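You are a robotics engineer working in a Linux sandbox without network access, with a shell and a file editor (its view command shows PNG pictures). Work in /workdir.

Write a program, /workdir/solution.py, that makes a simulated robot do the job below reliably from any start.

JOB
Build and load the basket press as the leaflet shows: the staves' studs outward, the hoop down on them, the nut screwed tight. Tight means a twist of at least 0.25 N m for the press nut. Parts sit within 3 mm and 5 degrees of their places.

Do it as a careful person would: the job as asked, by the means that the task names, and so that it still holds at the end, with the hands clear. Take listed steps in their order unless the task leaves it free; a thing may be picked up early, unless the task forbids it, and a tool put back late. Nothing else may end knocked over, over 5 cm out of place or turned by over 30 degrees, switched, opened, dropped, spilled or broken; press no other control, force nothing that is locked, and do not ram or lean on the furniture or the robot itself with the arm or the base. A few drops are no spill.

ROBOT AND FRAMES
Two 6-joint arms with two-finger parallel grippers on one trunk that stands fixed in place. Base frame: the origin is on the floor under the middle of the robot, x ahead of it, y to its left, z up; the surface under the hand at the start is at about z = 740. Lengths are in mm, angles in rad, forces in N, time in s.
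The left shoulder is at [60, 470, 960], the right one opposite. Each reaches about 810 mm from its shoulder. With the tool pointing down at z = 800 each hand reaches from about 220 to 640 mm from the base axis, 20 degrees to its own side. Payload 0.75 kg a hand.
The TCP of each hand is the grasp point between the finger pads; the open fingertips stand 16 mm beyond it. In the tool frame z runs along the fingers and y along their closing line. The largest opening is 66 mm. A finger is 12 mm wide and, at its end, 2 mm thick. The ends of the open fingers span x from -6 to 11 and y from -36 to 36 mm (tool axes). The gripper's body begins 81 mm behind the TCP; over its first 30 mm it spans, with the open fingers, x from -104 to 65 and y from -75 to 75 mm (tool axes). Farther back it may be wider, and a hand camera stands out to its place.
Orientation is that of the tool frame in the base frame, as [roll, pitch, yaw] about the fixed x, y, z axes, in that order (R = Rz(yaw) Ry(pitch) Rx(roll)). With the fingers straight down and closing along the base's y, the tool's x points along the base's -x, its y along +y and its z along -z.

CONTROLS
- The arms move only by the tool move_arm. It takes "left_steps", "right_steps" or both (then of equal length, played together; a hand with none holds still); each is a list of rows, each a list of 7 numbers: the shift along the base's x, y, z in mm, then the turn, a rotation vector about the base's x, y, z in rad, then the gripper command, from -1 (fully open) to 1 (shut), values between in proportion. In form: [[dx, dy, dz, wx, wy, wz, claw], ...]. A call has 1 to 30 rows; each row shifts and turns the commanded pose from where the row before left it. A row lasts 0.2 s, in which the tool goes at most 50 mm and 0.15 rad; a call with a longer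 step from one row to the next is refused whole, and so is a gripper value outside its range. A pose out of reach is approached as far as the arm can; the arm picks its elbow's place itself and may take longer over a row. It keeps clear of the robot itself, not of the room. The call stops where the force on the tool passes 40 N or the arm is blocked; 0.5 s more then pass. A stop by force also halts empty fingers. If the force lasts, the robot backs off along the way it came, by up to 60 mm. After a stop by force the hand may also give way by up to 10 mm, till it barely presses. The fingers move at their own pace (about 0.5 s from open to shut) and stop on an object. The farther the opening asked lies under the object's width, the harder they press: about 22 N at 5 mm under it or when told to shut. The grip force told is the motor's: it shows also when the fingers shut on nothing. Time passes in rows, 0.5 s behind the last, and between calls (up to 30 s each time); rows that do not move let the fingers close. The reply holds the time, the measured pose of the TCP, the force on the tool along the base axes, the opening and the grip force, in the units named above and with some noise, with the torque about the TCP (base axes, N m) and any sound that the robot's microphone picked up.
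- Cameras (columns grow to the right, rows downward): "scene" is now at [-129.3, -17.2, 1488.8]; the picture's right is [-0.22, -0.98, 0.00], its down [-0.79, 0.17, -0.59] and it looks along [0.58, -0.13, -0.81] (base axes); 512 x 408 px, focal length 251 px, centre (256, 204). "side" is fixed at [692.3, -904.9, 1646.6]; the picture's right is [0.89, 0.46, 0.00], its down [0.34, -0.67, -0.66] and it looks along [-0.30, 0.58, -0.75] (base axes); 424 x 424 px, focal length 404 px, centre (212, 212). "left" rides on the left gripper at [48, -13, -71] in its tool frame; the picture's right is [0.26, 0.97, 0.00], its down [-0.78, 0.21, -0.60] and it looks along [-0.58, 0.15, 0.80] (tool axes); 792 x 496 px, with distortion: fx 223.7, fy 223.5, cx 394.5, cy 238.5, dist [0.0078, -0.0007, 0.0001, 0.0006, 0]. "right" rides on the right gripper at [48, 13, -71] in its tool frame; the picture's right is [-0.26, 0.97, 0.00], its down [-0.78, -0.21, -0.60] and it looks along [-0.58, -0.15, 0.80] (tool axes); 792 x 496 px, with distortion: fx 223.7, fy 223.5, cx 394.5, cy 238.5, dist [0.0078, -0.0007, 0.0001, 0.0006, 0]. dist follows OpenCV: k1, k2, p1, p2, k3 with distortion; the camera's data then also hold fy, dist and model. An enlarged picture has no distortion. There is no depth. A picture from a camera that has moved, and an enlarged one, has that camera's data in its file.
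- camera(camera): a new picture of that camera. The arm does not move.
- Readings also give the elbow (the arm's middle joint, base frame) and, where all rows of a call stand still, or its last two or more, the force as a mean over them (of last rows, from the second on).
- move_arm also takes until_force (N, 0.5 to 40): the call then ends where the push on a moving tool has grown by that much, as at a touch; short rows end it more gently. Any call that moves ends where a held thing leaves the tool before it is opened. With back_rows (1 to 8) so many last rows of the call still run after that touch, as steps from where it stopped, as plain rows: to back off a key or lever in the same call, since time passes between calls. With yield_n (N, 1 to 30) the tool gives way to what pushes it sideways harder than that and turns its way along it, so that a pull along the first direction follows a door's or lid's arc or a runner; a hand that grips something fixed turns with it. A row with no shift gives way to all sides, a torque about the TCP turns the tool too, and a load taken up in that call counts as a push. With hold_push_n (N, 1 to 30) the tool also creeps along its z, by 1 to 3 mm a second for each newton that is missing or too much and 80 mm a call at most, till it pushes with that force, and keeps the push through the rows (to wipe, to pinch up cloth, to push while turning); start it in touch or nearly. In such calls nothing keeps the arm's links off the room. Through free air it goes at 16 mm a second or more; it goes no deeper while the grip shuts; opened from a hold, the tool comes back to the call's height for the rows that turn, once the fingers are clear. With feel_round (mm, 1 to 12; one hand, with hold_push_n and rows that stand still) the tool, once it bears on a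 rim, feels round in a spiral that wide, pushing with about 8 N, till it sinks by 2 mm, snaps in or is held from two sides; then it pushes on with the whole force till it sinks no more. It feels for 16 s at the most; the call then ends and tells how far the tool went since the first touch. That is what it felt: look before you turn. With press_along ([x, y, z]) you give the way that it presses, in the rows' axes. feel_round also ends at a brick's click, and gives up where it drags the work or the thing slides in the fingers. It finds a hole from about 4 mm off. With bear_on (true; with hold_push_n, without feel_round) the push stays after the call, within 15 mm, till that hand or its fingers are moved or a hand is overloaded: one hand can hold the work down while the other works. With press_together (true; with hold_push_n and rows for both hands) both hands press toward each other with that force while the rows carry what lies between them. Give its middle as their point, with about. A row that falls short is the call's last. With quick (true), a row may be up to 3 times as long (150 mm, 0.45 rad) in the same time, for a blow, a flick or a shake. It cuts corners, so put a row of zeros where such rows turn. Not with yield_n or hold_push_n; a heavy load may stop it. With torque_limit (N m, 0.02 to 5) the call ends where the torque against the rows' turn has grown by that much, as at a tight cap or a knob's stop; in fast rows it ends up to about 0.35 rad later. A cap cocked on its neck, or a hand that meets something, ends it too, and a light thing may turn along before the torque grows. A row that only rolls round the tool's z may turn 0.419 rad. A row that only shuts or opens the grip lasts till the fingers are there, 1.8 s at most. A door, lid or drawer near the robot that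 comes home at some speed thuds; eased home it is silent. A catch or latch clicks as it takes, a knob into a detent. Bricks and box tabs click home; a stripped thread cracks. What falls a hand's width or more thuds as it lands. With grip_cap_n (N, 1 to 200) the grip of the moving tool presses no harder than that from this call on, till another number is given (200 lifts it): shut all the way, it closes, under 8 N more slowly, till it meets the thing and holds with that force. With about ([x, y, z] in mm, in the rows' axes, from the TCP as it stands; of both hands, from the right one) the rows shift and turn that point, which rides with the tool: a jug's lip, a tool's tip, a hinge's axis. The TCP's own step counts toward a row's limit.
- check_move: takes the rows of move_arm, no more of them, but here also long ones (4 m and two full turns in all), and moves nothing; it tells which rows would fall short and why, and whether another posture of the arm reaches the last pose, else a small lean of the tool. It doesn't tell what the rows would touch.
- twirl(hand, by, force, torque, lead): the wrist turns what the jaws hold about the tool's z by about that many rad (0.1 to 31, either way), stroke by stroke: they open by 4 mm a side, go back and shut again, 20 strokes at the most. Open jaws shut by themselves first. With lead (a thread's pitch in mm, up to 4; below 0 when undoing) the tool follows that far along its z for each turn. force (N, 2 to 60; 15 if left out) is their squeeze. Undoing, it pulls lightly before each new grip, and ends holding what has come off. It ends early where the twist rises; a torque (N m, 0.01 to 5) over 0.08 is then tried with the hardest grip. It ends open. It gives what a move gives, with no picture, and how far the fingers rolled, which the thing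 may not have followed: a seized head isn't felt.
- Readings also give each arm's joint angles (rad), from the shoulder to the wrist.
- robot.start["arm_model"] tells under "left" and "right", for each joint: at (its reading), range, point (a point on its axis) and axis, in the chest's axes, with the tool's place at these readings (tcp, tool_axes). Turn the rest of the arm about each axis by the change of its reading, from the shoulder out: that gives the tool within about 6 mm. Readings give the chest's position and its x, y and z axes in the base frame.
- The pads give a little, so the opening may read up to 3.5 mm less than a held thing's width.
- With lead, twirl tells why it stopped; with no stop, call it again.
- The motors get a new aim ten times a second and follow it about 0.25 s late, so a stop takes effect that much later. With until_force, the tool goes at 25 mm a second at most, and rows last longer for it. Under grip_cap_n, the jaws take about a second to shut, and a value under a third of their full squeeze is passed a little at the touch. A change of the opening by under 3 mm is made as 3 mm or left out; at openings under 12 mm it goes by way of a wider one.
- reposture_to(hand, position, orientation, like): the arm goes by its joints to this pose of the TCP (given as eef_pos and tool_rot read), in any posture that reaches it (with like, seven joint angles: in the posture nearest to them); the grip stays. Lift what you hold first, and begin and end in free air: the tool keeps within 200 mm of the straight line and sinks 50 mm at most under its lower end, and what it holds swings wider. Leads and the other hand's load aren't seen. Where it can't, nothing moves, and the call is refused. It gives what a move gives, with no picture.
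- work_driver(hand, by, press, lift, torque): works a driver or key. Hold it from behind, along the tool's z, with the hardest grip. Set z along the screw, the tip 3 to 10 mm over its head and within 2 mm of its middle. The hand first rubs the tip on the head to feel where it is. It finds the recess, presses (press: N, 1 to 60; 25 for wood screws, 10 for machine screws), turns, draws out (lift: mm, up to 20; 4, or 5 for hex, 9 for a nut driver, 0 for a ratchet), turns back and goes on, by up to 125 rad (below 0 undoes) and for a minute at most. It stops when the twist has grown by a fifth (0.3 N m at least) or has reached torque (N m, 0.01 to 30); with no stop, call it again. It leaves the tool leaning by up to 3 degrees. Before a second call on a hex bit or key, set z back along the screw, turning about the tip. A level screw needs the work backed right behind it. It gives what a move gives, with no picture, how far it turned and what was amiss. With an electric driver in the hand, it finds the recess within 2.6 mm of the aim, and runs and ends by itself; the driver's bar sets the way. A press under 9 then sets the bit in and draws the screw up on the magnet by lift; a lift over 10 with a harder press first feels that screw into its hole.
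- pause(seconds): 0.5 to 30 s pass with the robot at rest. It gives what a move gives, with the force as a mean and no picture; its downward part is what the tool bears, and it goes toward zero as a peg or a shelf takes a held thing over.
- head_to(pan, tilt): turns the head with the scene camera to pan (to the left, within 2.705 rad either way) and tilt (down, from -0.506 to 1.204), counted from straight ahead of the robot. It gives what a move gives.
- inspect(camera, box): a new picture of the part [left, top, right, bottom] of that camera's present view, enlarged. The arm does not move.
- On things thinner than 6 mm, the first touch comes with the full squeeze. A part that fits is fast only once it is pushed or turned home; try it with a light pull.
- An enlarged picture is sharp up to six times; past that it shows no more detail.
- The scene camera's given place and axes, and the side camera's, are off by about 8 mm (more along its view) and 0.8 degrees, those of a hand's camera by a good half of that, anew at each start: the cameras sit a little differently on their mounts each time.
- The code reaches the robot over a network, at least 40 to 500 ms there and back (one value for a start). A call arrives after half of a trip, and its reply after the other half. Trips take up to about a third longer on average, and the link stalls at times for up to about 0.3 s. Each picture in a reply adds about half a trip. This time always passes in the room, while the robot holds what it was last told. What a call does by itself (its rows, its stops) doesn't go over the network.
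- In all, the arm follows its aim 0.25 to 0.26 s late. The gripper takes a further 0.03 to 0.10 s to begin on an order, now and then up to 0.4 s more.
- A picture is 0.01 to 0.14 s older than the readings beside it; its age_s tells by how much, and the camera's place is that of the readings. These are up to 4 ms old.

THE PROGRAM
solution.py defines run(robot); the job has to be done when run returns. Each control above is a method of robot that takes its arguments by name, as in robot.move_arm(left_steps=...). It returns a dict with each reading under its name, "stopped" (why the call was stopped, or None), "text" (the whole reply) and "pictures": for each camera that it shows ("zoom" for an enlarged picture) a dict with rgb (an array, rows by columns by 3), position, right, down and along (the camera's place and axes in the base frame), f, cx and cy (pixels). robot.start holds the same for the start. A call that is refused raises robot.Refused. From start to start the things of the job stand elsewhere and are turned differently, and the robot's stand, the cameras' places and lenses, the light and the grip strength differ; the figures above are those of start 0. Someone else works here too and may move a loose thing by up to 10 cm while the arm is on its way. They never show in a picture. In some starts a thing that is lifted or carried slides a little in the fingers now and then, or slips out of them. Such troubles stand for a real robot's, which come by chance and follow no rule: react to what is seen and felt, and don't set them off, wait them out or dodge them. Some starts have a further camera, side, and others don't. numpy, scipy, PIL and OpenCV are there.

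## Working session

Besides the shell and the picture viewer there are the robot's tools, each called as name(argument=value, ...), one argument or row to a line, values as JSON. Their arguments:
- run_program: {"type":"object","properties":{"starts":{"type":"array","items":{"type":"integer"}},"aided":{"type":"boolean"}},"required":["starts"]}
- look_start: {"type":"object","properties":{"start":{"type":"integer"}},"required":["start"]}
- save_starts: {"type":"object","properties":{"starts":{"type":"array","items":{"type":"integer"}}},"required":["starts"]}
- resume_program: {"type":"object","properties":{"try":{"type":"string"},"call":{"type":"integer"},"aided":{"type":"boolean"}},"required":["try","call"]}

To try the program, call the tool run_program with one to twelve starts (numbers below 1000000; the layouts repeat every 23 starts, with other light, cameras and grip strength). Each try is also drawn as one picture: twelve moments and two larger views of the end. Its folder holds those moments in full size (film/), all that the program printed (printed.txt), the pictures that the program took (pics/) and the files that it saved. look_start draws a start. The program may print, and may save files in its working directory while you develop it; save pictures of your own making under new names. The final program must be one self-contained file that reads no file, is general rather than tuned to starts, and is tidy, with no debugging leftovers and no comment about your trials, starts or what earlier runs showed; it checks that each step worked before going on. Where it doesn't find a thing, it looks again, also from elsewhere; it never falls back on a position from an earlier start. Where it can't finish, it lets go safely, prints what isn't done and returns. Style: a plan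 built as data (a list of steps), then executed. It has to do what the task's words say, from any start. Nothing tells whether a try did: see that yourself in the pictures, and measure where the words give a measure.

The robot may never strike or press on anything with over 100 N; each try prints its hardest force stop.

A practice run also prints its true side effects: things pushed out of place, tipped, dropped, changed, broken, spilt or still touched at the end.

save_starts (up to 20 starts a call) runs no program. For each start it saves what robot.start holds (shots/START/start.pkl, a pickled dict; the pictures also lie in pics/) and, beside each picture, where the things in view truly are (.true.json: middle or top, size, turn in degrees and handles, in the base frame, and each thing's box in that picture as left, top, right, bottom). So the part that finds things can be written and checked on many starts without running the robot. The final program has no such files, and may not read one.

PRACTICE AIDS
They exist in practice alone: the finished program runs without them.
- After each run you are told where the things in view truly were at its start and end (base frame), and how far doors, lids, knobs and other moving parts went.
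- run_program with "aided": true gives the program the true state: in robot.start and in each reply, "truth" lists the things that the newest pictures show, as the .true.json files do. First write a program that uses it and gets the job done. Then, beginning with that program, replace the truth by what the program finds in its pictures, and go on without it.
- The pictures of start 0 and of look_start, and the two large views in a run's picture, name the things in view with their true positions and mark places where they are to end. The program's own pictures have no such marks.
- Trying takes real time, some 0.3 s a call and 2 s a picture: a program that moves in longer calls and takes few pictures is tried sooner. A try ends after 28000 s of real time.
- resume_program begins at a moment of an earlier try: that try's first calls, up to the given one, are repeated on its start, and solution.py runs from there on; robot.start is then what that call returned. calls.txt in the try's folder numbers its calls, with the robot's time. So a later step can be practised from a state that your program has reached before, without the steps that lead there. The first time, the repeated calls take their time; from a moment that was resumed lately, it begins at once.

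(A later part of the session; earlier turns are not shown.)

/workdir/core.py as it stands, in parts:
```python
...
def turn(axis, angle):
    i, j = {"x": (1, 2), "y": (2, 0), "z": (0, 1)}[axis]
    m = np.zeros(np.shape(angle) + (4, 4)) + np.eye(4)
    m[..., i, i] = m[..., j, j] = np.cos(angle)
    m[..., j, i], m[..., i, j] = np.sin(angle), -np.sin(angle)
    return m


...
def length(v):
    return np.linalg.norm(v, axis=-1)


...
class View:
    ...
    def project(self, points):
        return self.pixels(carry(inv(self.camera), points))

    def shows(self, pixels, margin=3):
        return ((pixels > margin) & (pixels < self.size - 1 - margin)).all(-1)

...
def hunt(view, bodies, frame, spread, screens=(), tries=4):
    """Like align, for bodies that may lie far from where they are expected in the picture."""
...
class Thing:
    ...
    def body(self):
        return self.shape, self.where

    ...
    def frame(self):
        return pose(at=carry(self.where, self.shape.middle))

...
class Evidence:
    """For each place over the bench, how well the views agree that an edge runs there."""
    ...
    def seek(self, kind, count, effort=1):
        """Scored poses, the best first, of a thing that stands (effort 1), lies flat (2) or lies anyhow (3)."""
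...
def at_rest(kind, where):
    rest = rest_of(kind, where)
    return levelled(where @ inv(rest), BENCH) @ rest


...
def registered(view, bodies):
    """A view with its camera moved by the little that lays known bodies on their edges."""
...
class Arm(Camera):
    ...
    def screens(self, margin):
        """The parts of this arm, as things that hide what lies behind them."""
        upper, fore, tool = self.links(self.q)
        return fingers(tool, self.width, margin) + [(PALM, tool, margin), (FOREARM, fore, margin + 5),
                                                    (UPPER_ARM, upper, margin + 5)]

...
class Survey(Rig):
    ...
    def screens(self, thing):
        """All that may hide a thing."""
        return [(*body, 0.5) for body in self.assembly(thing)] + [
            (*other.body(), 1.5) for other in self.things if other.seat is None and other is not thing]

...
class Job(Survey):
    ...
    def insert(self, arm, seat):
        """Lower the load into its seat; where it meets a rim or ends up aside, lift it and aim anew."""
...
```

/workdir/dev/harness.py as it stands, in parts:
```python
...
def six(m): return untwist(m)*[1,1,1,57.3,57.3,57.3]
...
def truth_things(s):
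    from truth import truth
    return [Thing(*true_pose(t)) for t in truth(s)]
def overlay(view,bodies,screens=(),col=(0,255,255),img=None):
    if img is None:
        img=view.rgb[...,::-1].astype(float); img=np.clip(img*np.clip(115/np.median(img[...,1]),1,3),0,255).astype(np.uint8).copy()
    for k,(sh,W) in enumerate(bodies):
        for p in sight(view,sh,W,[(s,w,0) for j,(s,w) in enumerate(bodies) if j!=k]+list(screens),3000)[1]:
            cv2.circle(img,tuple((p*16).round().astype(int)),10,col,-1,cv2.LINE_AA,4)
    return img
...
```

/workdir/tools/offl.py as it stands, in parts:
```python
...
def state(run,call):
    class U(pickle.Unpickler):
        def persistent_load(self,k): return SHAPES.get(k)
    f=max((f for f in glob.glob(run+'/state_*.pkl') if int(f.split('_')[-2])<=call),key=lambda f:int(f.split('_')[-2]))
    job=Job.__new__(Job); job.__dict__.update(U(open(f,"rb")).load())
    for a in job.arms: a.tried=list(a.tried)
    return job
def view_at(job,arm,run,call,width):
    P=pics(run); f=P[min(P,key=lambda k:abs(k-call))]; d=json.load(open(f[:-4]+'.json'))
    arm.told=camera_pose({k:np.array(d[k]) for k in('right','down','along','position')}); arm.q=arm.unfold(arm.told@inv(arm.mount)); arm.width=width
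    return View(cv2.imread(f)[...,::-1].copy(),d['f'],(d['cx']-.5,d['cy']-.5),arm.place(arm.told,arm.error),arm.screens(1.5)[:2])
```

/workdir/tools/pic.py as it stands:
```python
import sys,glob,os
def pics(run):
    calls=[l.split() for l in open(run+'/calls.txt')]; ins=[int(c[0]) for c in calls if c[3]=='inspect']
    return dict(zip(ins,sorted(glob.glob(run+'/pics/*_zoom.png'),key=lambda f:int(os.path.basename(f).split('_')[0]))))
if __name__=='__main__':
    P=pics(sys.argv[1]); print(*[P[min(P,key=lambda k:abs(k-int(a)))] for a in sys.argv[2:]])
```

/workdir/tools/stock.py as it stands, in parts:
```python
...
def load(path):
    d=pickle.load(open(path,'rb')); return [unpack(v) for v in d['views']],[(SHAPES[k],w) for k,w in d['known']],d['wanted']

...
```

```bash
cd /workdir; grep -n -E "^==|PRINT|locate|STOCK" runs/060_start146/log.txt | cut -c1-230 | sed -n 1,75p; ls runs/060_start146 | head -150 | tr '\n' ' '
```

```text
27:STOCK 1 9 views missing [] odd stave[596. 378. 745.]~stave[  -4.    4.    5.   -0.    2. -167.] 174s
29:== 97 stave 0 left from [568.   6. 740.] to [280.  40. 740.] more 1 cost 3.1 w 10 pad [ 0.  0. 92.] lean 30 swivel 0.00 0 1.2s
30:   100 locate 0.73/249 [ 0.9  0.6 -0.4 -0.2  0.1  0.2]
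34:   115 locate 0.74/249 [-1.4  0.6  0.  -0.1 -0.1  0. ]
35:== 115 stave 0 right from [563. -70. 745.] to [ 306. -445.  745.] more 2 cost 14.2 w 36 pad [ 0.  5. 55.] lean 36 swivel 0.44 -4 3.1s
36:   119 locate 0.71/247 [ 0.2  0.  -0.  -0.1 -0.3 -0.1]
40:   135 locate 0.78/246 [ 0.8 -1.9  0.3 -0.1  0.7  0.2]
42:== 135 parcel 1 left from [327. 186. 740.] to [454. -53. 790.] more 0 cost 1.5 w 36.4 pad [-15.   0.  71.] lean 30 swivel 0.00 0 0.9s
43:   140 locate 0.63/246 [ 0.   0.5  0.1 -0.1  0.7  0.1]
59:== 168 parcel 0 left from [281. 308. 739.] to [399. -53. 790.] more 0 cost 2.2 w 36.4 pad [15.  0. 71.] lean 30 swivel 0.00 0 1.0s
60:   170 locate 0.64/251 [ 1.3 -3.3  1.3 -0.   0.4  0.5]
72:== 187 stave 7 left from [246. -32. 740.] to [467. -13. 790.] more 0 cost 1.6 w 10 pad [ 0.  0. 92.] lean 30 swivel 0.00 0 1.1s
73:   189 locate 0.82/251 [ 0.9  0.5 -0.1 -0.3 -0.6 -1.1]
89:== 215 stave 0 left from [435.  66. 740.] to [427.   4. 790.] more 0 cost 1.1 w 10 pad [ 0.  0. 92.] lean 15 swivel 0.00 0 1.2s
90:   218 locate 0.82/137 [ 0.2  0.1  0.5  0.   0.  -0.2]
107:== 249 stave 6 right from [279.  40. 740.] to [483. -53. 790.] more 0 cost 1.2 w 10 pad [ 0.  0. 92.] lean 15 swivel 0.00 0 0.7s
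108:   254 locate 0.71/223 [-0.5  0.4  2.2  0.3  0.1  0.3]
120:== 276 stave 1 left from [576. 169. 740.] to [386. -12. 790.] more 0 cost 1.8 w 10 pad [ 0.  0. 92.] lean 30 swivel 0.00 0 2.5s
121:   279 locate 0.81/242 [-0.2 -0.1  0.1 -0.2  0.   0.7]
139:== 309 stave 5 left from [596. 378. 745.] to [280.  40. 740.] more 1 cost 3.0 w 10 pad [ 0.  0. 92.] lean 1 swivel 0.00 0 2.0s
140:   312 locate 0.34/197 [  2.1   0.4  -2.6   0.8  -0.9 -11.7]
141:PRINT Trouble: a stave is not where it should be
142:    at locate < pick < carry_out < fill < attempt
143:STOCK 2 9 views missing [] odd stave[ 306. -446.  745.]~board[-58. 115.   5.  70.  67.  68.] stave[596. 377. 745.]~stave[  -5.    4.    5.   -0.    2. -167.] 49s
144:== 352 stave 5 left from [596. 377. 745.] to [280.  40. 740.] more 1 cost 3.0 w 10 pad [ 0.  0. 92.] lean 1 swivel 0.00 0 2.4s
145:   356 locate 0.36/196 [  2.2   0.7  -2.2   0.9  -0.8 -11.5]
146:PRINT Trouble: a stave is not where it should be
147:    at locate < pick < carry_out < fill < attempt
148:STOCK 3 9 views missing [] odd stave[ 306. -446.  744.]~board[-58. 115.   4.  70.  67.  68.] stave[597. 377. 745.]~stave[  -5.    4.    5.   -0.    2. -167.] 54s
149:== 396 stave 5 left from [597. 377. 745.] to [280.  40. 740.] more 1 cost 3.0 w 10 pad [ 0.  0. 92.] lean 1 swivel 0.00 0 2.6s
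150:   400 locate 0.39/194 [  1.9   0.7  -3.6   0.8  -0.6 -11.9]
151:PRINT Trouble: a stave is not where it should be
152:    at locate < pick < carry_out < fill < attempt
153:STOCK 4 9 views missing [] odd stave[ 306. -446.  744.]~board[-58. 115.   4.  70.  67.  68.] stave[596. 377. 745.]~stave[  -5.    4.    5.   -0.    2. -167.] 66s
154:== 440 stave 5 left from [596. 377. 745.] to [280.  40. 740.] more 1 cost 3.0 w 10 pad [ 0.  0. 92.] lean 1 swivel 0.00 0 3.5s
155:   444 locate 0.35/193 [  2.1   0.6  -2.4   0.7  -0.7 -11.6]
156:PRINT Trouble: a stave is not where it should be
157:    at locate < pick < carry_out < fill < attempt
158:STOCK 5 9 views missing [] odd stave[ 306. -446.  744.]~board[-58. 115.   4.  70.  67.  68.] stave[596. 377. 744.]~stave[  -5.    4.    4.   -0.    2. -167.] 66s
159:== 484 stave 5 left from [596. 377. 744.] to [280.  40. 740.] more 1 cost 3.0 w 10 pad [ 0.  0. 92.] lean 1 swivel 0.00 0 2.7s
160:   488 locate 0.36/192 [  2.2   0.7  -2.    0.8  -0.7 -11.6]
161:PRINT Trouble: a stave is not where it should be
162:    at locate < pick < carry_out < fill < attempt
163:STOCK 6 9 views missing [] odd stave[ 306. -446.  744.]~board[-58. 115.   4.  70.  67.  68.] stave[596. 377. 745.]~stave[  -5.    4.    5.   -0.    2. -167.] 59s
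164:== 528 stave 5 left from [596. 377. 745.] to [280.  40. 740.] more 1 cost 3.0 w 10 pad [ 0.  0. 92.] lean 1 swivel 0.00 0 2.8s
165:   532 locate 0.36/196 [  2.2   0.8  -2.    0.9  -0.6 -11.2]
166:PRINT Trouble: a stave is not where it should be
167:    at locate < pick < carry_out < fill < attempt
168:STOCK 7 9 views missing [] odd stave[ 306. -446.  744.]~board[-58. 115.   4.  70.  67.  68.] stave[596. 377. 745.]~stave[  -5.    4.    5.   -0.    2. -167.] 52s
169:== 572 stave 5 left from [596. 377. 745.] to [280.  40. 740.] more 1 cost 3.0 w 10 pad [ 0.  0. 92.] lean 1 swivel 0.00 0 2.5s
170:   576 locate 0.36/192 [  2.1   0.9  -2.5   0.8  -0.6 -11.5]
171:PRINT Trouble: a stave is not where it should be
172:    at locate < pick < carry_out < fill < attempt
173:STOCK 8 9 views missing [] odd stave[ 306. -446.  744.]~board[-58. 114.   4.  70.  67.  68.] stave[596. 377. 745.]~stave[  -5.    4.    5.   -0.    2. -167.] 17s
174:== 616 stave 5 left from [596. 377. 745.] to [280.  40. 740.] more 1 cost 3.0 w 10 pad [ 0.  0. 92.] lean 1 swivel 0.00 0 2.5s
175:   620 locate 0.36/194 [  2.1   0.7  -1.6   0.8  -0.7 -11.6]
176:PRINT Trouble: a stave is not where it should be
177:    at locate < pick < carry_out < fill < attempt
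178:STOCK 9 9 views missing [] odd stave[ 306. -446.  744.]~board[-58. 115.   4.  70.  67.  68.] stave[596. 377. 745.]~stave[  -5.    4.    5.   -0.    2. -166.] 19s
179:== 660 stave 5 left from [596. 377. 745.] to [280.  40. 740.] more 1 cost 3.0 w 10 pad [ 0.  0. 92.] lean 1 swivel 0.00 0 2.5s
180:   664 locate 0.35/192 [  2.2   0.8  -2.3   0.8  -0.7 -12.2]
181:PRINT Trouble: a stave is not where it should be
182:    at locate < pick < carry_out < fill < attempt
183:STOCK 10 9 views missing [] odd stave[ 306. -446.  744.]~board[-58. 115.   4.  70.  67.  68.] stave[596. 377. 744.]~stave[  -5.    4.    4.   -0.    2. -167.] 56s
184:== 704 stave 5 left from [596. 377. 744.] to [280.  40. 740.] more 1 cost 3.0 w 10 pad [ 0.  0. 92.] lean 1 swivel 0.00 0 2.5s
185:   708 locate 0.37/192 [  1.9   0.9  -3.6   0.9  -0.8 -11.9]
186:PRINT Trouble: a stave is not where it should be
187:    at locate < pick < carry_out < fill < attempt
188:PRINT Not done: stand the staves in their slots, studs outward; lower the hoop onto the studs; lay in the half boards; lay on the blocks; set the nut on the spindle; screw the nut tight
calls.txt film film.png log.txt o0011_sighting.jpg o0012_sighting.jpg o0015_sighting.jpg o0017_sighting.jpg o0019_sighting.jpg o0021_sighting.jpg o0024_sighting.jpg o0027_sighting.jpg o0029_sighting.jpg o0031_sighting.jpg o0033_sighting.jpg o0035_sighting.jpg o0039_sighting.jpg o0041_sighting.jpg o0044_sighting.jpg o0046_sighting.jpg o0050_sighting.jpg o0052_sighting.jpg o0055_sighting.jpg o0057_sighting.jpg o0059_sighting.jpg o0100_locate.jpg o0106_in_hand.jpg o0108_in_hand.jpg o0115_locate.jpg o0119_locate.jpg o0125_in_hand.jpg o0128_in_hand.jpg o0135_locate.jpg o0140_locate.jpg o0146_in_hand.jpg o0150_gauge.jpg o0154_gauge.jpg o0156_gauge.jpg o0158_gauge.jpg o0163_gauge.jpg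 o0168_confirm.jpg o0170_locate.jpg o0175_in_hand.jpg o0177_gauge.jpg o0180_gauge.jpg o0182_gauge.jpg o0187_confirm.jpg o0189_locate.jpg o0195_in_hand.jpg o0197_gauge.jpg o0202_gauge.jpg o0204_gauge.jpg o0208_gauge.jpg o0210_gauge.jpg o0215_confirm.jpg o0218_locate.jpg o0225_in_hand.jpg o0227_gauge.jpg o0233_gauge.jpg o0235_gauge.jpg o0237_gauge.jpg o0244_gauge.jpg o0249_confirm.jpg o0254_locate.jpg o0262_in_hand.jpg o0266_gauge.jpg o0269_gauge.jpg o0271_gauge.jpg o0276_confirm.jpg o0279_locate.jpg o0284_in_hand.jpg o0286_gauge.jpg o0293_gauge.jpg o0295_gauge.jpg o0302_gauge.jpg o0304_gauge.jpg o0309_confirm.jpg o0312_locate.jpg o0356_locate.jpg o0400_locate.jpg o0444_locate.jpg o0488_locate.jpg o0532_locate.jpg o0576_locate.jpg o0620_locate.jpg o0664_locate.jpg o0708_locate.jpg pan.pkl pics printed.txt solution.py state_0000_0.0.pkl state_0010_3.8.pkl state_0059_150.1.pkl state_0097_210.7.pkl state_0115_271.6.pkl state_0135_318.7.pkl state_0168_382.7.pkl state_0187_413.7.pkl state_0215_455.3.pkl state_0249_499.2.pkl state_0276_554.5.pkl state_0309_605.6.pkl state_0312_620.7.pkl state_0352_677.6.pkl state_0356_722.2.pkl state_0396_779.2.pkl state_0400_823.8.pkl state_0440_881.1.pkl state_0444_925.8.pkl state_0484_982.9.pkl state_0488_1027.5.pkl state_0528_1085.0.pkl state_0532_1129.6.pkl state_0572_1186.8.pkl state_0576_1231.4.pkl state_0616_1288.7.pkl state_0620_1323.6.pkl state_0660_1380.7.pkl state_0664_1416.7.pkl state_0704_1473.6.pkl state_0708_1518.2.pkl state_0711_1522.7.pkl stock1.jpg stock1.pkl stock10.jpg stock10.pkl stock2.jpg stock2.pkl stock3.jpg stock3.pkl stock4.jpg stock4.pkl stock5.jpg stock5.pkl stock6.jpg stock6.pkl stock7.jpg stock7.pkl stock8.jpg stock8.pkl stock9.jpg stock9.pkl 
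```

View /workdir/runs/060_start146/o0312_locate.jpg

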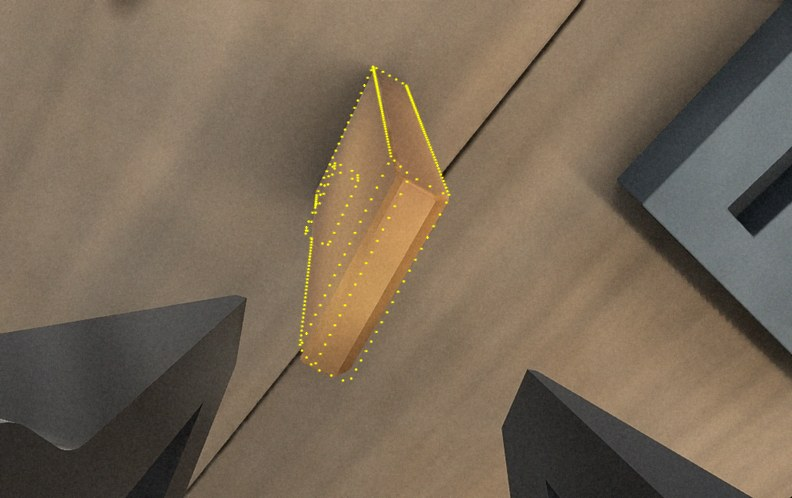

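```bash
cd /workdir; cat src/3_views.py; cat tools/offl.py; cat tools/stock2.py
```

```text
# ---------------------------------------------------------------- pictures, and models fitted to their edges

Fit = namedtuple("Fit", "motion share count covariance")


class View:
    """A picture with its pinhole camera; colours are kept as log brightness and two log tints."""

    def __init__(self, rgb, f, centre, camera, screens=()):
        self.rgb, self.f, self.centre, self.camera = rgb, f, np.array(centre, float), camera
        self.screens = list(screens)
        r, g, b = np.log(rgb.astype(np.float32) + 14).transpose(2, 0, 1)
        self.colour = np.dstack([(r + g + b) / 3, r - b, 2 * g - r - b])
        self.size = np.array(rgb.shape[1::-1])

    def reduced(self, times):
        rgb = cv2.resize(self.rgb, None, fx=1 / times, fy=1 / times, interpolation=cv2.INTER_AREA)
        return View(rgb, self.f / times, (self.centre + 0.5) / times - 0.5, self.camera, self.screens)

    def pixels(self, points):
        """The pixels of points that are given in the camera's frame."""
        return self.f * points[..., :2] / np.maximum(points[..., 2:], 1) + self.centre

    def project(self, points):
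        return self.pixels(carry(inv(self.camera), points))

    def shows(self, pixels, margin=3):
        return ((pixels > margin) & (pixels < self.size - 1 - margin)).all(-1)

    def rays(self, pixels):
        flat = (np.asarray(pixels) - self.centre) / self.f
        return np.concatenate([flat, np.ones_like(flat[..., :1])], -1) @ self.camera[:3, :3].T

    def ground(self, pixels, height):
        """Where the pixels' rays meet a level plane."""
        rays, eye = self.rays(pixels), self.camera[:3, 3]
        return eye + rays * (height - eye[2]) / np.minimum(rays[..., 2:], -1e-3)

    def clear(self, points, screens=()):
        """Which of the points (base frame) no screen hides; a screen is (bulk, pose, margin)."""
        seen = np.ones(len(points), bool)
        for bulk, where, grow in [*self.screens, *screens]:
            local = inv(where)
            seen[seen] = ~bulk.hides(carry(local, self.camera[:3, 3]), carry(local, points[seen]), grow)
        return seen


def sample(image, pixels):
    pixels = np.asarray(pixels, np.float32)
    return cv2.remap(image, pixels[..., 0], pixels[..., 1], cv2.INTER_LINEAR, borderMode=cv2.BORDER_REPLICATE)


def sight(view, shape, where, screens=(), most=300):
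    """Edge points of a shape that a view shows: base frame, pixels, and normals in the picture."""
    index = shape.edges(carry(inv(where), view.camera[:3, 3]))
    local = inv(view.camera) @ where
    points = carry(local, shape.points[index])
    index = index[view.shows(view.pixels(points)) & (points[:, 2] > 10)]
    index = index[view.clear(carry(where, shape.points[index]), screens)]
    points = carry(local, shape.points[index])
    pixels = view.pixels(points)
    along = view.pixels(points + 0.1 * shape.along[index] @ local[:3, :3].T) - pixels
    weight = np.minimum(1, length(along) * points[:, 2] / (0.06 * view.f))
    keep = np.random.default_rng(0).random(len(index)) < weight * most / max(weight.sum(), 1)
    return carry(where, shape.points[index[keep]]), pixels[keep], unit(along[keep])[:, ::-1] * (1, -1)


def crossings(view, pixels, normals, span):
    """The edges that cross each normal: their offsets (px) and strengths (0 to 1), strongest first."""
    steps = np.arange(-span - 4, span + 5)[None, :, None]
    along = normals[:, None, ::-1] * (1, -1)
    lines = pixels[:, None] + steps * normals[:, None]
    left, middle, right = (sum(sample(view.colour, lines + (side + k) * along) for k in (-1, 0, 1)) / 3
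                           for side in (-3, 0, 3))
    kernel = np.array([[-0.1, -0.45, -0.75, 0, 0.75, 0.45, 0.1]], np.float32) / 1.3
    across = length(cv2.filter2D((left + middle + right) / 3, -1, kernel))
    askew = length(cv2.blur(left - right, (3, 1)))
    a, b, c = across[:, 3:-5], across[:, 4:-4], across[:, 5:-3]
    clean = np.maximum(b - 0.6 * askew[:, 4:-4], 0)
    strength = np.where((b > a) & (b >= c), clean ** 2 / (clean ** 2 + 0.09 ** 2), 0)
    offset = np.arange(-span, span + 1) + np.clip(0.5 * (c - a) / np.maximum(2 * b - a - c, 1e-6), -0.5, 0.5)
    best = np.argsort(-strength, axis=1)[:, :2 + span // 3]
    return np.take_along_axis(offset, best, 1), np.take_along_axis(strength, best, 1)


def levers(view, frame, points, normals):
    """How far points (base frame) move along their picture normals for a small twist of the frame."""
    p = carry(inv(view.camera), points)
    pull = np.c_[normals, -(normals * p[:, :2]).sum(1) / p[:, 2]] * view.f / p[:, 2:]
    pull = pull @ view.camera[:3, :3].T @ frame[:3, :3]
    return np.c_[pull, np.cross(carry(inv(frame), points), pull)]


def consensus(lever, offset, strength, mean, starts, width):
    """The change of unknowns (each of spread 1 about its mean) that lays most points on edges."""
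    rng = np.random.default_rng(1)
    values, axes = np.linalg.eigh(lever.T @ lever / len(lever))
    size = np.minimum(1.0, 1.2 * width / np.sqrt(np.maximum(values, 1e-9)))
    z = (rng.normal(size=(starts, len(mean))) * size * rng.uniform(0.3, 1, (starts, 1))) @ axes.T
    z[0] = 0
    trust = min(1.0, 80 / len(lever))
    for sigma in np.geomspace(width, 1.0, 7):
        miss = offset - (z @ lever.T)[..., None]
        weight = strength * np.exp(-0.5 * (miss / sigma) ** 2)
        weight *= trust / sigma ** 2 / (0.25 + weight.sum(2, keepdims=True))
        normal = (lever.T * weight.sum(2)[:, None]) @ lever + np.eye(len(mean))
        z = np.linalg.solve(normal, ((weight * offset).sum(2) @ lever + mean)[..., None])[..., 0]
    miss = offset - (z @ lever.T)[..., None]
    hits = (strength * np.exp(-0.5 * (miss / 1.3) ** 2)).max(2)
    best = np.argmax(hits.sum(1) * trust - 0.25 * ((z - mean) ** 2).sum(1))
    return z[best], hits[best].mean(), np.linalg.inv(normal[best])


def outlines(view, bodies, screens=()):
    """What sight gives, for several bodies (shape, pose) that may hide each other."""
    parts = [sight(view, shape, where, [(s, w, 0.0) for j, (s, w) in enumerate(bodies) if j != k] + list(screens),
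                   400 if shape is SHAPES["press"] else 250) for k, (shape, where) in enumerate(bodies)]
    return [np.concatenate(column) for column in zip(*parts)]


def align(views, bodies, frame, spread, screens=(), spans=(10, 4), starts=60, start=np.eye(4)):
    """Move bodies as one, about a frame and within a spread, till their edges lie on those of the views."""
    spread = np.array(spread, float)
    total = untwist(inv(frame) @ start @ frame)
    for span in spans:
        motion = frame @ twist(total) @ inv(frame)
        found = []
        for view in views:
            points, pixels, normals = outlines(view, [(s, motion @ w) for s, w in bodies], screens)
            if len(points) >= 12:
                found.append((levers(view, motion @ frame, points, normals), *crossings(view, pixels, normals, span)))
        if not found:
            return Fit(motion, 0.0, 0, np.diag(spread ** 2))
        lever, offset, strength = (np.concatenate(column) for column in zip(*found))
        step, share, covariance = consensus(lever * spread, offset, strength, -total / spread, starts, span / 3)
        total = untwist(twist(total) @ twist(step * spread))
        starts = max(6, starts // 4)
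    return Fit(frame @ twist(total) @ inv(frame), share, len(lever), covariance * np.outer(spread, spread))


def edge_maps(view, blur):
    """For eight directions, how clearly an edge crosses each pixel."""
    smooth = cv2.GaussianBlur(view.colour, (0, 0), 0.8)
    gx, gy = (cv2.Sobel(smooth, -1, *d, scale=0.25) for d in ((1, 0), (0, 1)))
    xx, xy, yy = (cv2.GaussianBlur((a * b).sum(2), (0, 0), 0.8) for a, b in ((gx, gx), (gx, gy), (gy, gy)))
    power = np.hypot(xx - yy, 2 * xy) + 1e-9
    level = power / (power + 0.08 ** 2)
    maps = []
    for a in np.arange(8) * PI / 4:
        agree = ((xx - yy) * np.float32(np.cos(a)) + 2 * xy * np.float32(np.sin(a))) / power
        crest = level * np.maximum(agree, 0) ** 2
        maps.append(cv2.GaussianBlur(crest - 0.7 * cv2.blur(crest, (15, 15)), (0, 0), blur))
    return np.array(maps)


def direction(normals):
    return np.round(np.arctan2(normals[..., 1], normals[..., 0]) * 8 / PI).astype(int) % 8


def hunt(view, bodies, frame, spread, screens=(), tries=4):
    """Like align, for bodies that may lie far from where they are expected in the picture."""
    ray = carry(inv(view.camera), frame[:3, 3])
    small = view.reduced(max(1, round(view.f / ray[2] / 1.3)))
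    _, pixels, normals = outlines(small, bodies, screens)
    if len(pixels) < 12:
        return Fit(np.eye(4), 0.0, 0, np.diag(np.square(spread)))
    reach = int(min(120, 3 * max(spread[:3]) * small.f / ray[2] + 4))
    maps = np.pad(edge_maps(small, 1.2), ((0, 0), (reach, reach), (reach, reach)))
    score = sum(maps[k, v:v + 2 * reach + 1, u:u + 2 * reach + 1]
                for (u, v), k in zip(pixels.round().astype(int), direction(normals)))
    peaks = np.argwhere(score >= cv2.dilate(score, np.ones((7, 7))))
    fits = []
    for v, u in peaks[np.argsort(-score[tuple(peaks.T)])[:tries]] - reach:
        moved = unit(ray + np.array([u, v, 0]) * ray[2] / small.f) * length(ray)
        fits.append(align([small], bodies, frame, spread, screens, (8, 4), 60,
                          shift(*view.camera[:3, :3] @ (moved - ray))))
    best = max(fits, key=lambda fit: fit.share * min(1, fit.count / len(pixels)))
    return align([view], bodies, frame, spread, screens, (8, 4), 30, best.motion)


"""Offline: a job from a state dump, and views from saved pictures."""
import sys,json; sys.path[:0]=['/workdir/dev','/workdir/tools']
from harness import *
from pic import pics
def state(run,call):
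    class U(pickle.Unpickler):
        def persistent_load(self,k): return SHAPES.get(k)
    f=max((f for f in glob.glob(run+'/state_*.pkl') if int(f.split('_')[-2])<=call),key=lambda f:int(f.split('_')[-2]))
    job=Job.__new__(Job); job.__dict__.update(U(open(f,"rb")).load())
    for a in job.arms: a.tried=list(a.tried)
    return job
def view_at(job,arm,run,call,width):
    P=pics(run); f=P[min(P,key=lambda k:abs(k-call))]; d=json.load(open(f[:-4]+'.json'))
    arm.told=camera_pose({k:np.array(d[k]) for k in('right','down','along','position')}); arm.q=arm.unfold(arm.told@inv(arm.mount)); arm.width=width
    return View(cv2.imread(f)[...,::-1].copy(),d['f'],(d['cx']-.5,d['cy']-.5),arm.place(arm.told,arm.error),arm.screens(1.5)[:2])
"""Inventory with a log of what each pass finds."""
import sys; sys.path.insert(0,'/workdir/tools')
from stock import *
seek=Evidence.seek
def s2(self,kind,count,effort=1):
    t0=time.time(); r=seek(self,kind,count,effort)
    if effort>1: print('   ',kind,effort,'%.0fs'%(time.time()-t0),' '.join('%.2f%s/%d'%(f.score,carry(f.where,SHAPES[kind].middle).round().astype(int),np.degrees(np.arccos(.9999*f.where[2,2]))) for f in r[:3]),flush=True)
    return r
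Evidence.seek=s2
if __name__=='__main__':
    for path in sys.argv[1:]:
        V,K,W=load(path); t0=time.time(); things,missing=inventory(V,K,W,K[0][1][1,3])
        print(path,len(V),missing,*odd(things,int(path.split('start')[1].split('/')[0])%23),'%.0fs'%(time.time()-t0),flush=True)
```

```bash
cd /workdir; cat > /tmp/shares.py <<'EOF'
import re,glob,collections,numpy as np
S=collections.defaultdict(list)
for f in sorted(glob.glob('runs/0[4-6]*/log.txt')):
    kind=None
    for l in open(f):
        if l.startswith('=='): kind=l.split()[2]
        if l.startswith('##') and 'tighten' in l: kind='tight'
        m=re.match(r'\s+(\d+) locate (\d\.\d+)/(\d+) \[(.*?)\]',l)
        if m: S[kind].append((float(m[2]),f.split('/')[1],int(m[1]),m[4]))
for k,v in S.items():
    a=np.array([x[0] for x in v]); print(k,len(a),np.percentile(a,[1,2,5,10,25,50,90]).round(2))
    for x in sorted(v):
        if 0.3<x[0]<0.56 and '146' not in x[1] and k!='tight': print('    ',x)
EOF
python3 /tmp/shares.py; cat tools/stock.py; grep -h "^STOCK 1 " runs/0[3-6]*/log.txt | grep -v "odd [0-9]*s" | cut -c1-200
```

```text
stave 351 [0.36 0.36 0.6  0.67 0.71 0.76 0.82]
     (0.53, '048_start127', 380, '-0.7 -1.2 -0.3 -0.2 -0.1  0.5')
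     (0.54, '048_start127', 384, ' 0.3 -0.1  0.8  0.1  0.1  0. ')
board 46 [0.03 0.03 0.21 0.6  0.64 0.7  0.78]
nut 32 [0.57 0.57 0.58 0.61 0.63 0.64 0.73]
parcel 65 [0.53 0.55 0.56 0.57 0.61 0.66 0.78]
     (0.52, '044_start105', 256, '-0.1  1.4 -0.2  0.4 -0.1  0. ')
     (0.54, '051_start136', 139, ' 1.1 -0.1  0.2 -0.1 -1.5 -0.7')
hoop 63 [0.73 0.74 0.75 0.76 0.82 0.84 0.87]
block 66 [0.46 0.55 0.6  0.63 0.67 0.72 0.82]
     (0.31, '060_start144', 574, ' 9.7 15.  -0.7 -0.1 -0.  -0.6')
     (0.54, '044_start105', 717, '-0.4 -0.2 -0.8  0.7 -0.2  0.2')
tight 206 [0.55 0.56 0.57 0.58 0.6  0.62 0.65]
None 34 [0.81 0.81 0.82 0.82 0.83 0.84 0.87]
import sys; sys.path.insert(0,'/workdir/dev')
import harness; from harness import *
def unpack(d): return View(cv2.imdecode(d['png'],1),d['f'],d['centre'],d['camera'],d['screens'])
def load(path):
    d=pickle.load(open(path,'rb')); return [unpack(v) for v in d['views']],[(SHAPES[k],w) for k,w in d['known']],d['wanted']

def odd(things,lay):
    T=truth_things(lay); o=[]
    for t in things:
        u=min(T,key=lambda u:length(u.frame()[:3,3]-t.frame()[:3,3])); e=six(inv(u.where)@t.where); sym=t.kind in('hoop','block','nut')
        if u.kind!=t.kind or length(e[:3])>12 or min(abs(e[5]),abs(abs(e[5])-180) if sym else 999)>4: o.append('%s%s~%s%s'%(t.kind,t.where[:3,3].round(),u.kind,e.round()))
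    return o
if __name__=='__main__':
    for path in sys.argv[1:]:
        V,K,W=load(path); t0=time.time(); things,missing=inventory(V,K,W,K[0][1][1,3])
        print(path,len(V),missing,*odd(things,int(path.split('start')[1].split('/')[0])%23),'%.0fs'%(time.time()-t0),flush=True)
        cv2.imwrite('/tmp/stock.jpg',overlay(V[0],K+[t.body() for t in things]))
    import resource; print('MB',resource.getrusage(resource.RUSAGE_SELF).ru_maxrss//1024)
STOCK 1 9 views missing [] odd block[ 682. -546.  736.]~block[ 6. 10. -4.  0. -0.  0.] 47s
STOCK 1 9 views missing [] odd hoop[ 432. -252.  864.]~stave[ -43. -116.  124.    0.    0.   70.] 49s
```

```bash
cd /workdir; cat > /tmp/s146.py <<'EOF'
import sys; sys.path.insert(0,'/workdir/tools')
from stock import *
from offl import state
V,K,W=load('runs/060_start146/stock1.pkl')
job=state('runs/060_start146',100)
t=min(job.things,key=lambda t:length(t.where[:2,3]-(596,378)))
T=truth_things(146%23); u=min(T,key=lambda u:length(u.frame()[:3,3]-t.frame()[:3,3]))
print(six(t.where).round(1),six(u.where).round(1), six(job.press).round(1))
for x in job.things:
    y=min(T,key=lambda u:length(u.frame()[:3,3]-x.frame()[:3,3])); print(x.kind,x.where[:3,3].round(),(x.where[:3,3]-y.where[:3,3]).round(1))
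V=[registered(v,K+[x.body() for x in job.things]) for v in V]
tiles=[]
for v in V:
    p=v.project(t.frame()[:3,3][None])[0]
    if v.shows(p[None],5)[0]:
        im=overlay(v,[t.body()]); raw=v.rgb[...,::-1]
        r=70; x,y=int(p[0]),int(p[1])
        c=lambda a:cv2.resize(np.pad(a,((r,r),(r,r),(0,0)))[y:y+2*r,x:x+2*r],None,fx=2.5,fy=2.5,interpolation=cv2.INTER_CUBIC)
        tiles.append(np.vstack([c(raw),c(im)]))
cv2.imwrite('/tmp/m.png',np.hstack(tiles))
EOF
OMP_NUM_THREADS=1 python3 /tmp/s146.py
```

```text
[596.3 377.5 745.   -1.3   0.9 -66.8] [599.5 382.4 740.    0.    0.  100. ] [426.3 -53.  740.    0.    0.   -0.4]
stave [568.   6. 740.] [-3.2 -3.7 -0. ]
stave [435.  66. 740.] [-2.3 -3.3 -0.4]
stave [246. -32. 740.] [-3.4 -1.2 -0.3]
stave [604. 106. 740.] [-1.4 -3.8 -0.1]
hoop [ 539. -267.  740.] [-5.6 -3.9  0.2]
parcel [327. 186. 740.] [-1.  -1.6  0.3]
stave [630. 280. 739.] [ 0.7 -3.  -0.5]
board [ 329. -200.  740.] [-4.5 -3.  -0.1]
nut [372. 315. 737.] [-0.9  1.6 -2.6]
stave [563. -70. 745.] [-3.4 -3.3  0.2]
block [ 466. -422.  739.] [-7.3 -7.1 -1.3]
board [ 366. -338.  740.] [-6.  -2.4  0.1]
stave [576. 169. 740.] [-1.7 -3.2  0. ]
block [ 309. -578.  742.] [-8.6 -4.6  1.7]
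parcel [281. 308. 739.] [-0.4  0.3 -1.1]
stave [596. 378. 745.] [-3.1 -4.9  5. ]
```

View /tmp/m.png

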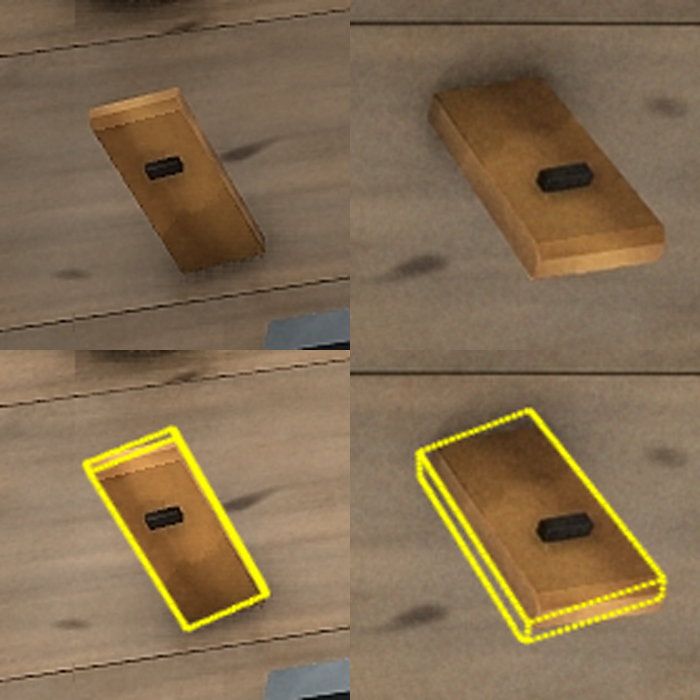

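```bash
cd /workdir; cat > /tmp/l146.py <<'EOF'
import sys; sys.path.insert(0,'/workdir/tools')
from offl import *
run='runs/060_start146'
for call in (312,356,708):
    job=state(run,call-1); t=min(job.things,key=lambda t:length(t.where[:2,3]-(596,378)))
    view=view_at(job,job.left,run,call,40); screens=job.screens(t); spread=(5,5,1.5,.01,.01,.06)
    t0=time.time(); f=hunt(view,[t.body()],t.frame(),spread,screens); print(call,'plain %.2f/%d'%(f.share,f.count),'%.1fs'%(time.time()-t0))
    for name,flat in (('as is',t.where),('flat',at_rest(t.kind,t.where))):
        t0=time.time(); R=[]
        for k in range(24):
            w=t.frame()@turn('z',k*PI/12)@inv(t.frame())@flat
            f=hunt(view,[(t.shape,w)],t.frame(),spread,screens); R.append((f.share,f.count,k,six(f.motion@w).round(1)))
        print(name,'%.1fs'%(time.time()-t0))
        for r in sorted(R,key=lambda r:-r[0])[:5]: print('   %.2f/%d'%r[:2],*r[2:])
from stock import load
V,K,W=load(run+'/stock1.pkl'); job=state(run,100); t=min(job.things,key=lambda t:length(t.where[:2,3]-(596,378)))
others=K+[x.body() for x in job.things if x is not t]
V=[registered(v,others) for v in V]; E=Evidence(V,others,K[0][1][1,3])
for e in (1,2,3):
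    print(e,[('%.2f'%f.score,six(f.where).round()) for f in E.seek('stave',5,e)[:3]])
EOF
OMP_NUM_THREADS=1 python3 /tmp/l146.py
```

```text
312 plain 0.34/197 0.1s
as is 1.8s
   0.58/185 11 [598.9 379.5 741.2   0.1  -0.2 100. ]
   0.57/184 12 [599.1 379.3 742.6   0.2  -0.1 100.5]
   0.36/199 23 [598.9 379.3 742.   -0.    0.8 -78.7]
   0.35/187 22 [599.3 379.3 744.7  -0.5   2.4 -80.9]
   0.34/197 0 [599.  379.3 742.4   0.    0.8 -78.5]
flat 1.9s
   0.59/185 12 [598.8 379.5 740.6   0.   -0.2  99.9]
   0.59/185 11 [598.7 379.6 740.4  -0.   -0.2  99.7]
   0.44/200 22 [598.3 379.9 736.3   0.1   0.4 -80.5]
   0.43/199 23 [598.4 379.8 736.5   0.    0.4 -80.3]
   0.42/199 0 [598.5 379.7 737.3   0.    0.4 -79.9]
356 plain 0.36/196 0.1s
as is 2.0s
   0.60/185 11 [599.  379.3 741.5   0.1  -0.2  99.9]
   0.59/185 12 [599.1 379.3 741.7   0.1  -0.1 100.2]
   0.38/194 23 [598.9 379.3 740.7   0.1   0.7 -79.1]
   0.36/196 0 [599.1 379.2 742.5   0.1   0.8 -78.6]
   0.30/194 10 [596.2 377.5 743.5  -0.2  -0.2  86. ]
flat 1.8s
   0.60/185 12 [598.9 379.4 741.    0.1  -0.1  99.9]
   0.60/185 11 [598.9 379.4 740.9   0.1  -0.2  99.8]
   0.43/200 22 [598.5 379.8 736.5   0.1   0.4 -80.4]
   0.42/200 23 [598.6 379.6 737.3   0.    0.4 -80.1]
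   0.42/200 0 [598.6 379.6 737.6   0.    0.4 -79.9]
708 plain 0.37/192 0.1s
as is 1.8s
   0.60/184 12 [598.9 379.4 741.2   0.1  -0.2  99.9]
   0.60/184 11 [598.9 379.5 741.1   0.1  -0.2  99.8]
   0.40/202 23 [599.2 379.2 744.    0.   -0.4 -80. ]
   0.37/192 0 [598.9 379.4 740.6   0.1   0.7 -79. ]
   0.36/192 22 [599.2 379.2 743.9  -0.2   1.1 -80.6]
flat 1.8s
   0.60/184 11 [598.8 379.5 740.7   0.   -0.2  99.7]
   0.60/184 12 [598.9 379.5 740.8   0.1  -0.2  99.8]
   0.43/200 22 [598.4 379.8 736.5   0.1   0.3 -80.4]
   0.42/200 23 [598.5 379.8 736.7   0.1   0.3 -80.3]
   0.42/200 0 [598.6 379.7 737.4   0.    0.4 -80. ]
1 [('0.47', array([600., 380., 740.,   0.,  -0., 114.])), ('0.30', array([567., 166., 743.,  -0.,  -0.,  90.])), ('0.00', array([435.,  67., 740.,   0.,   0.,   0.]))]
2 [('0.47', array([600., 380., 740.,   0.,  -0., 114.])), ('0.30', array([567., 166., 743.,  -0.,  -0.,  90.])), ('0.14', array([565., -69., 739., -70.,  61., -65.]))]
3 [('0.57', array([664., -55., 741., -57., -67.,  80.])), ('0.49', array([601., 380., 740.,   0.,   0., 100.])), ('0.49', array([601., 380., 740.,   0.,   0., 100.]))]
```

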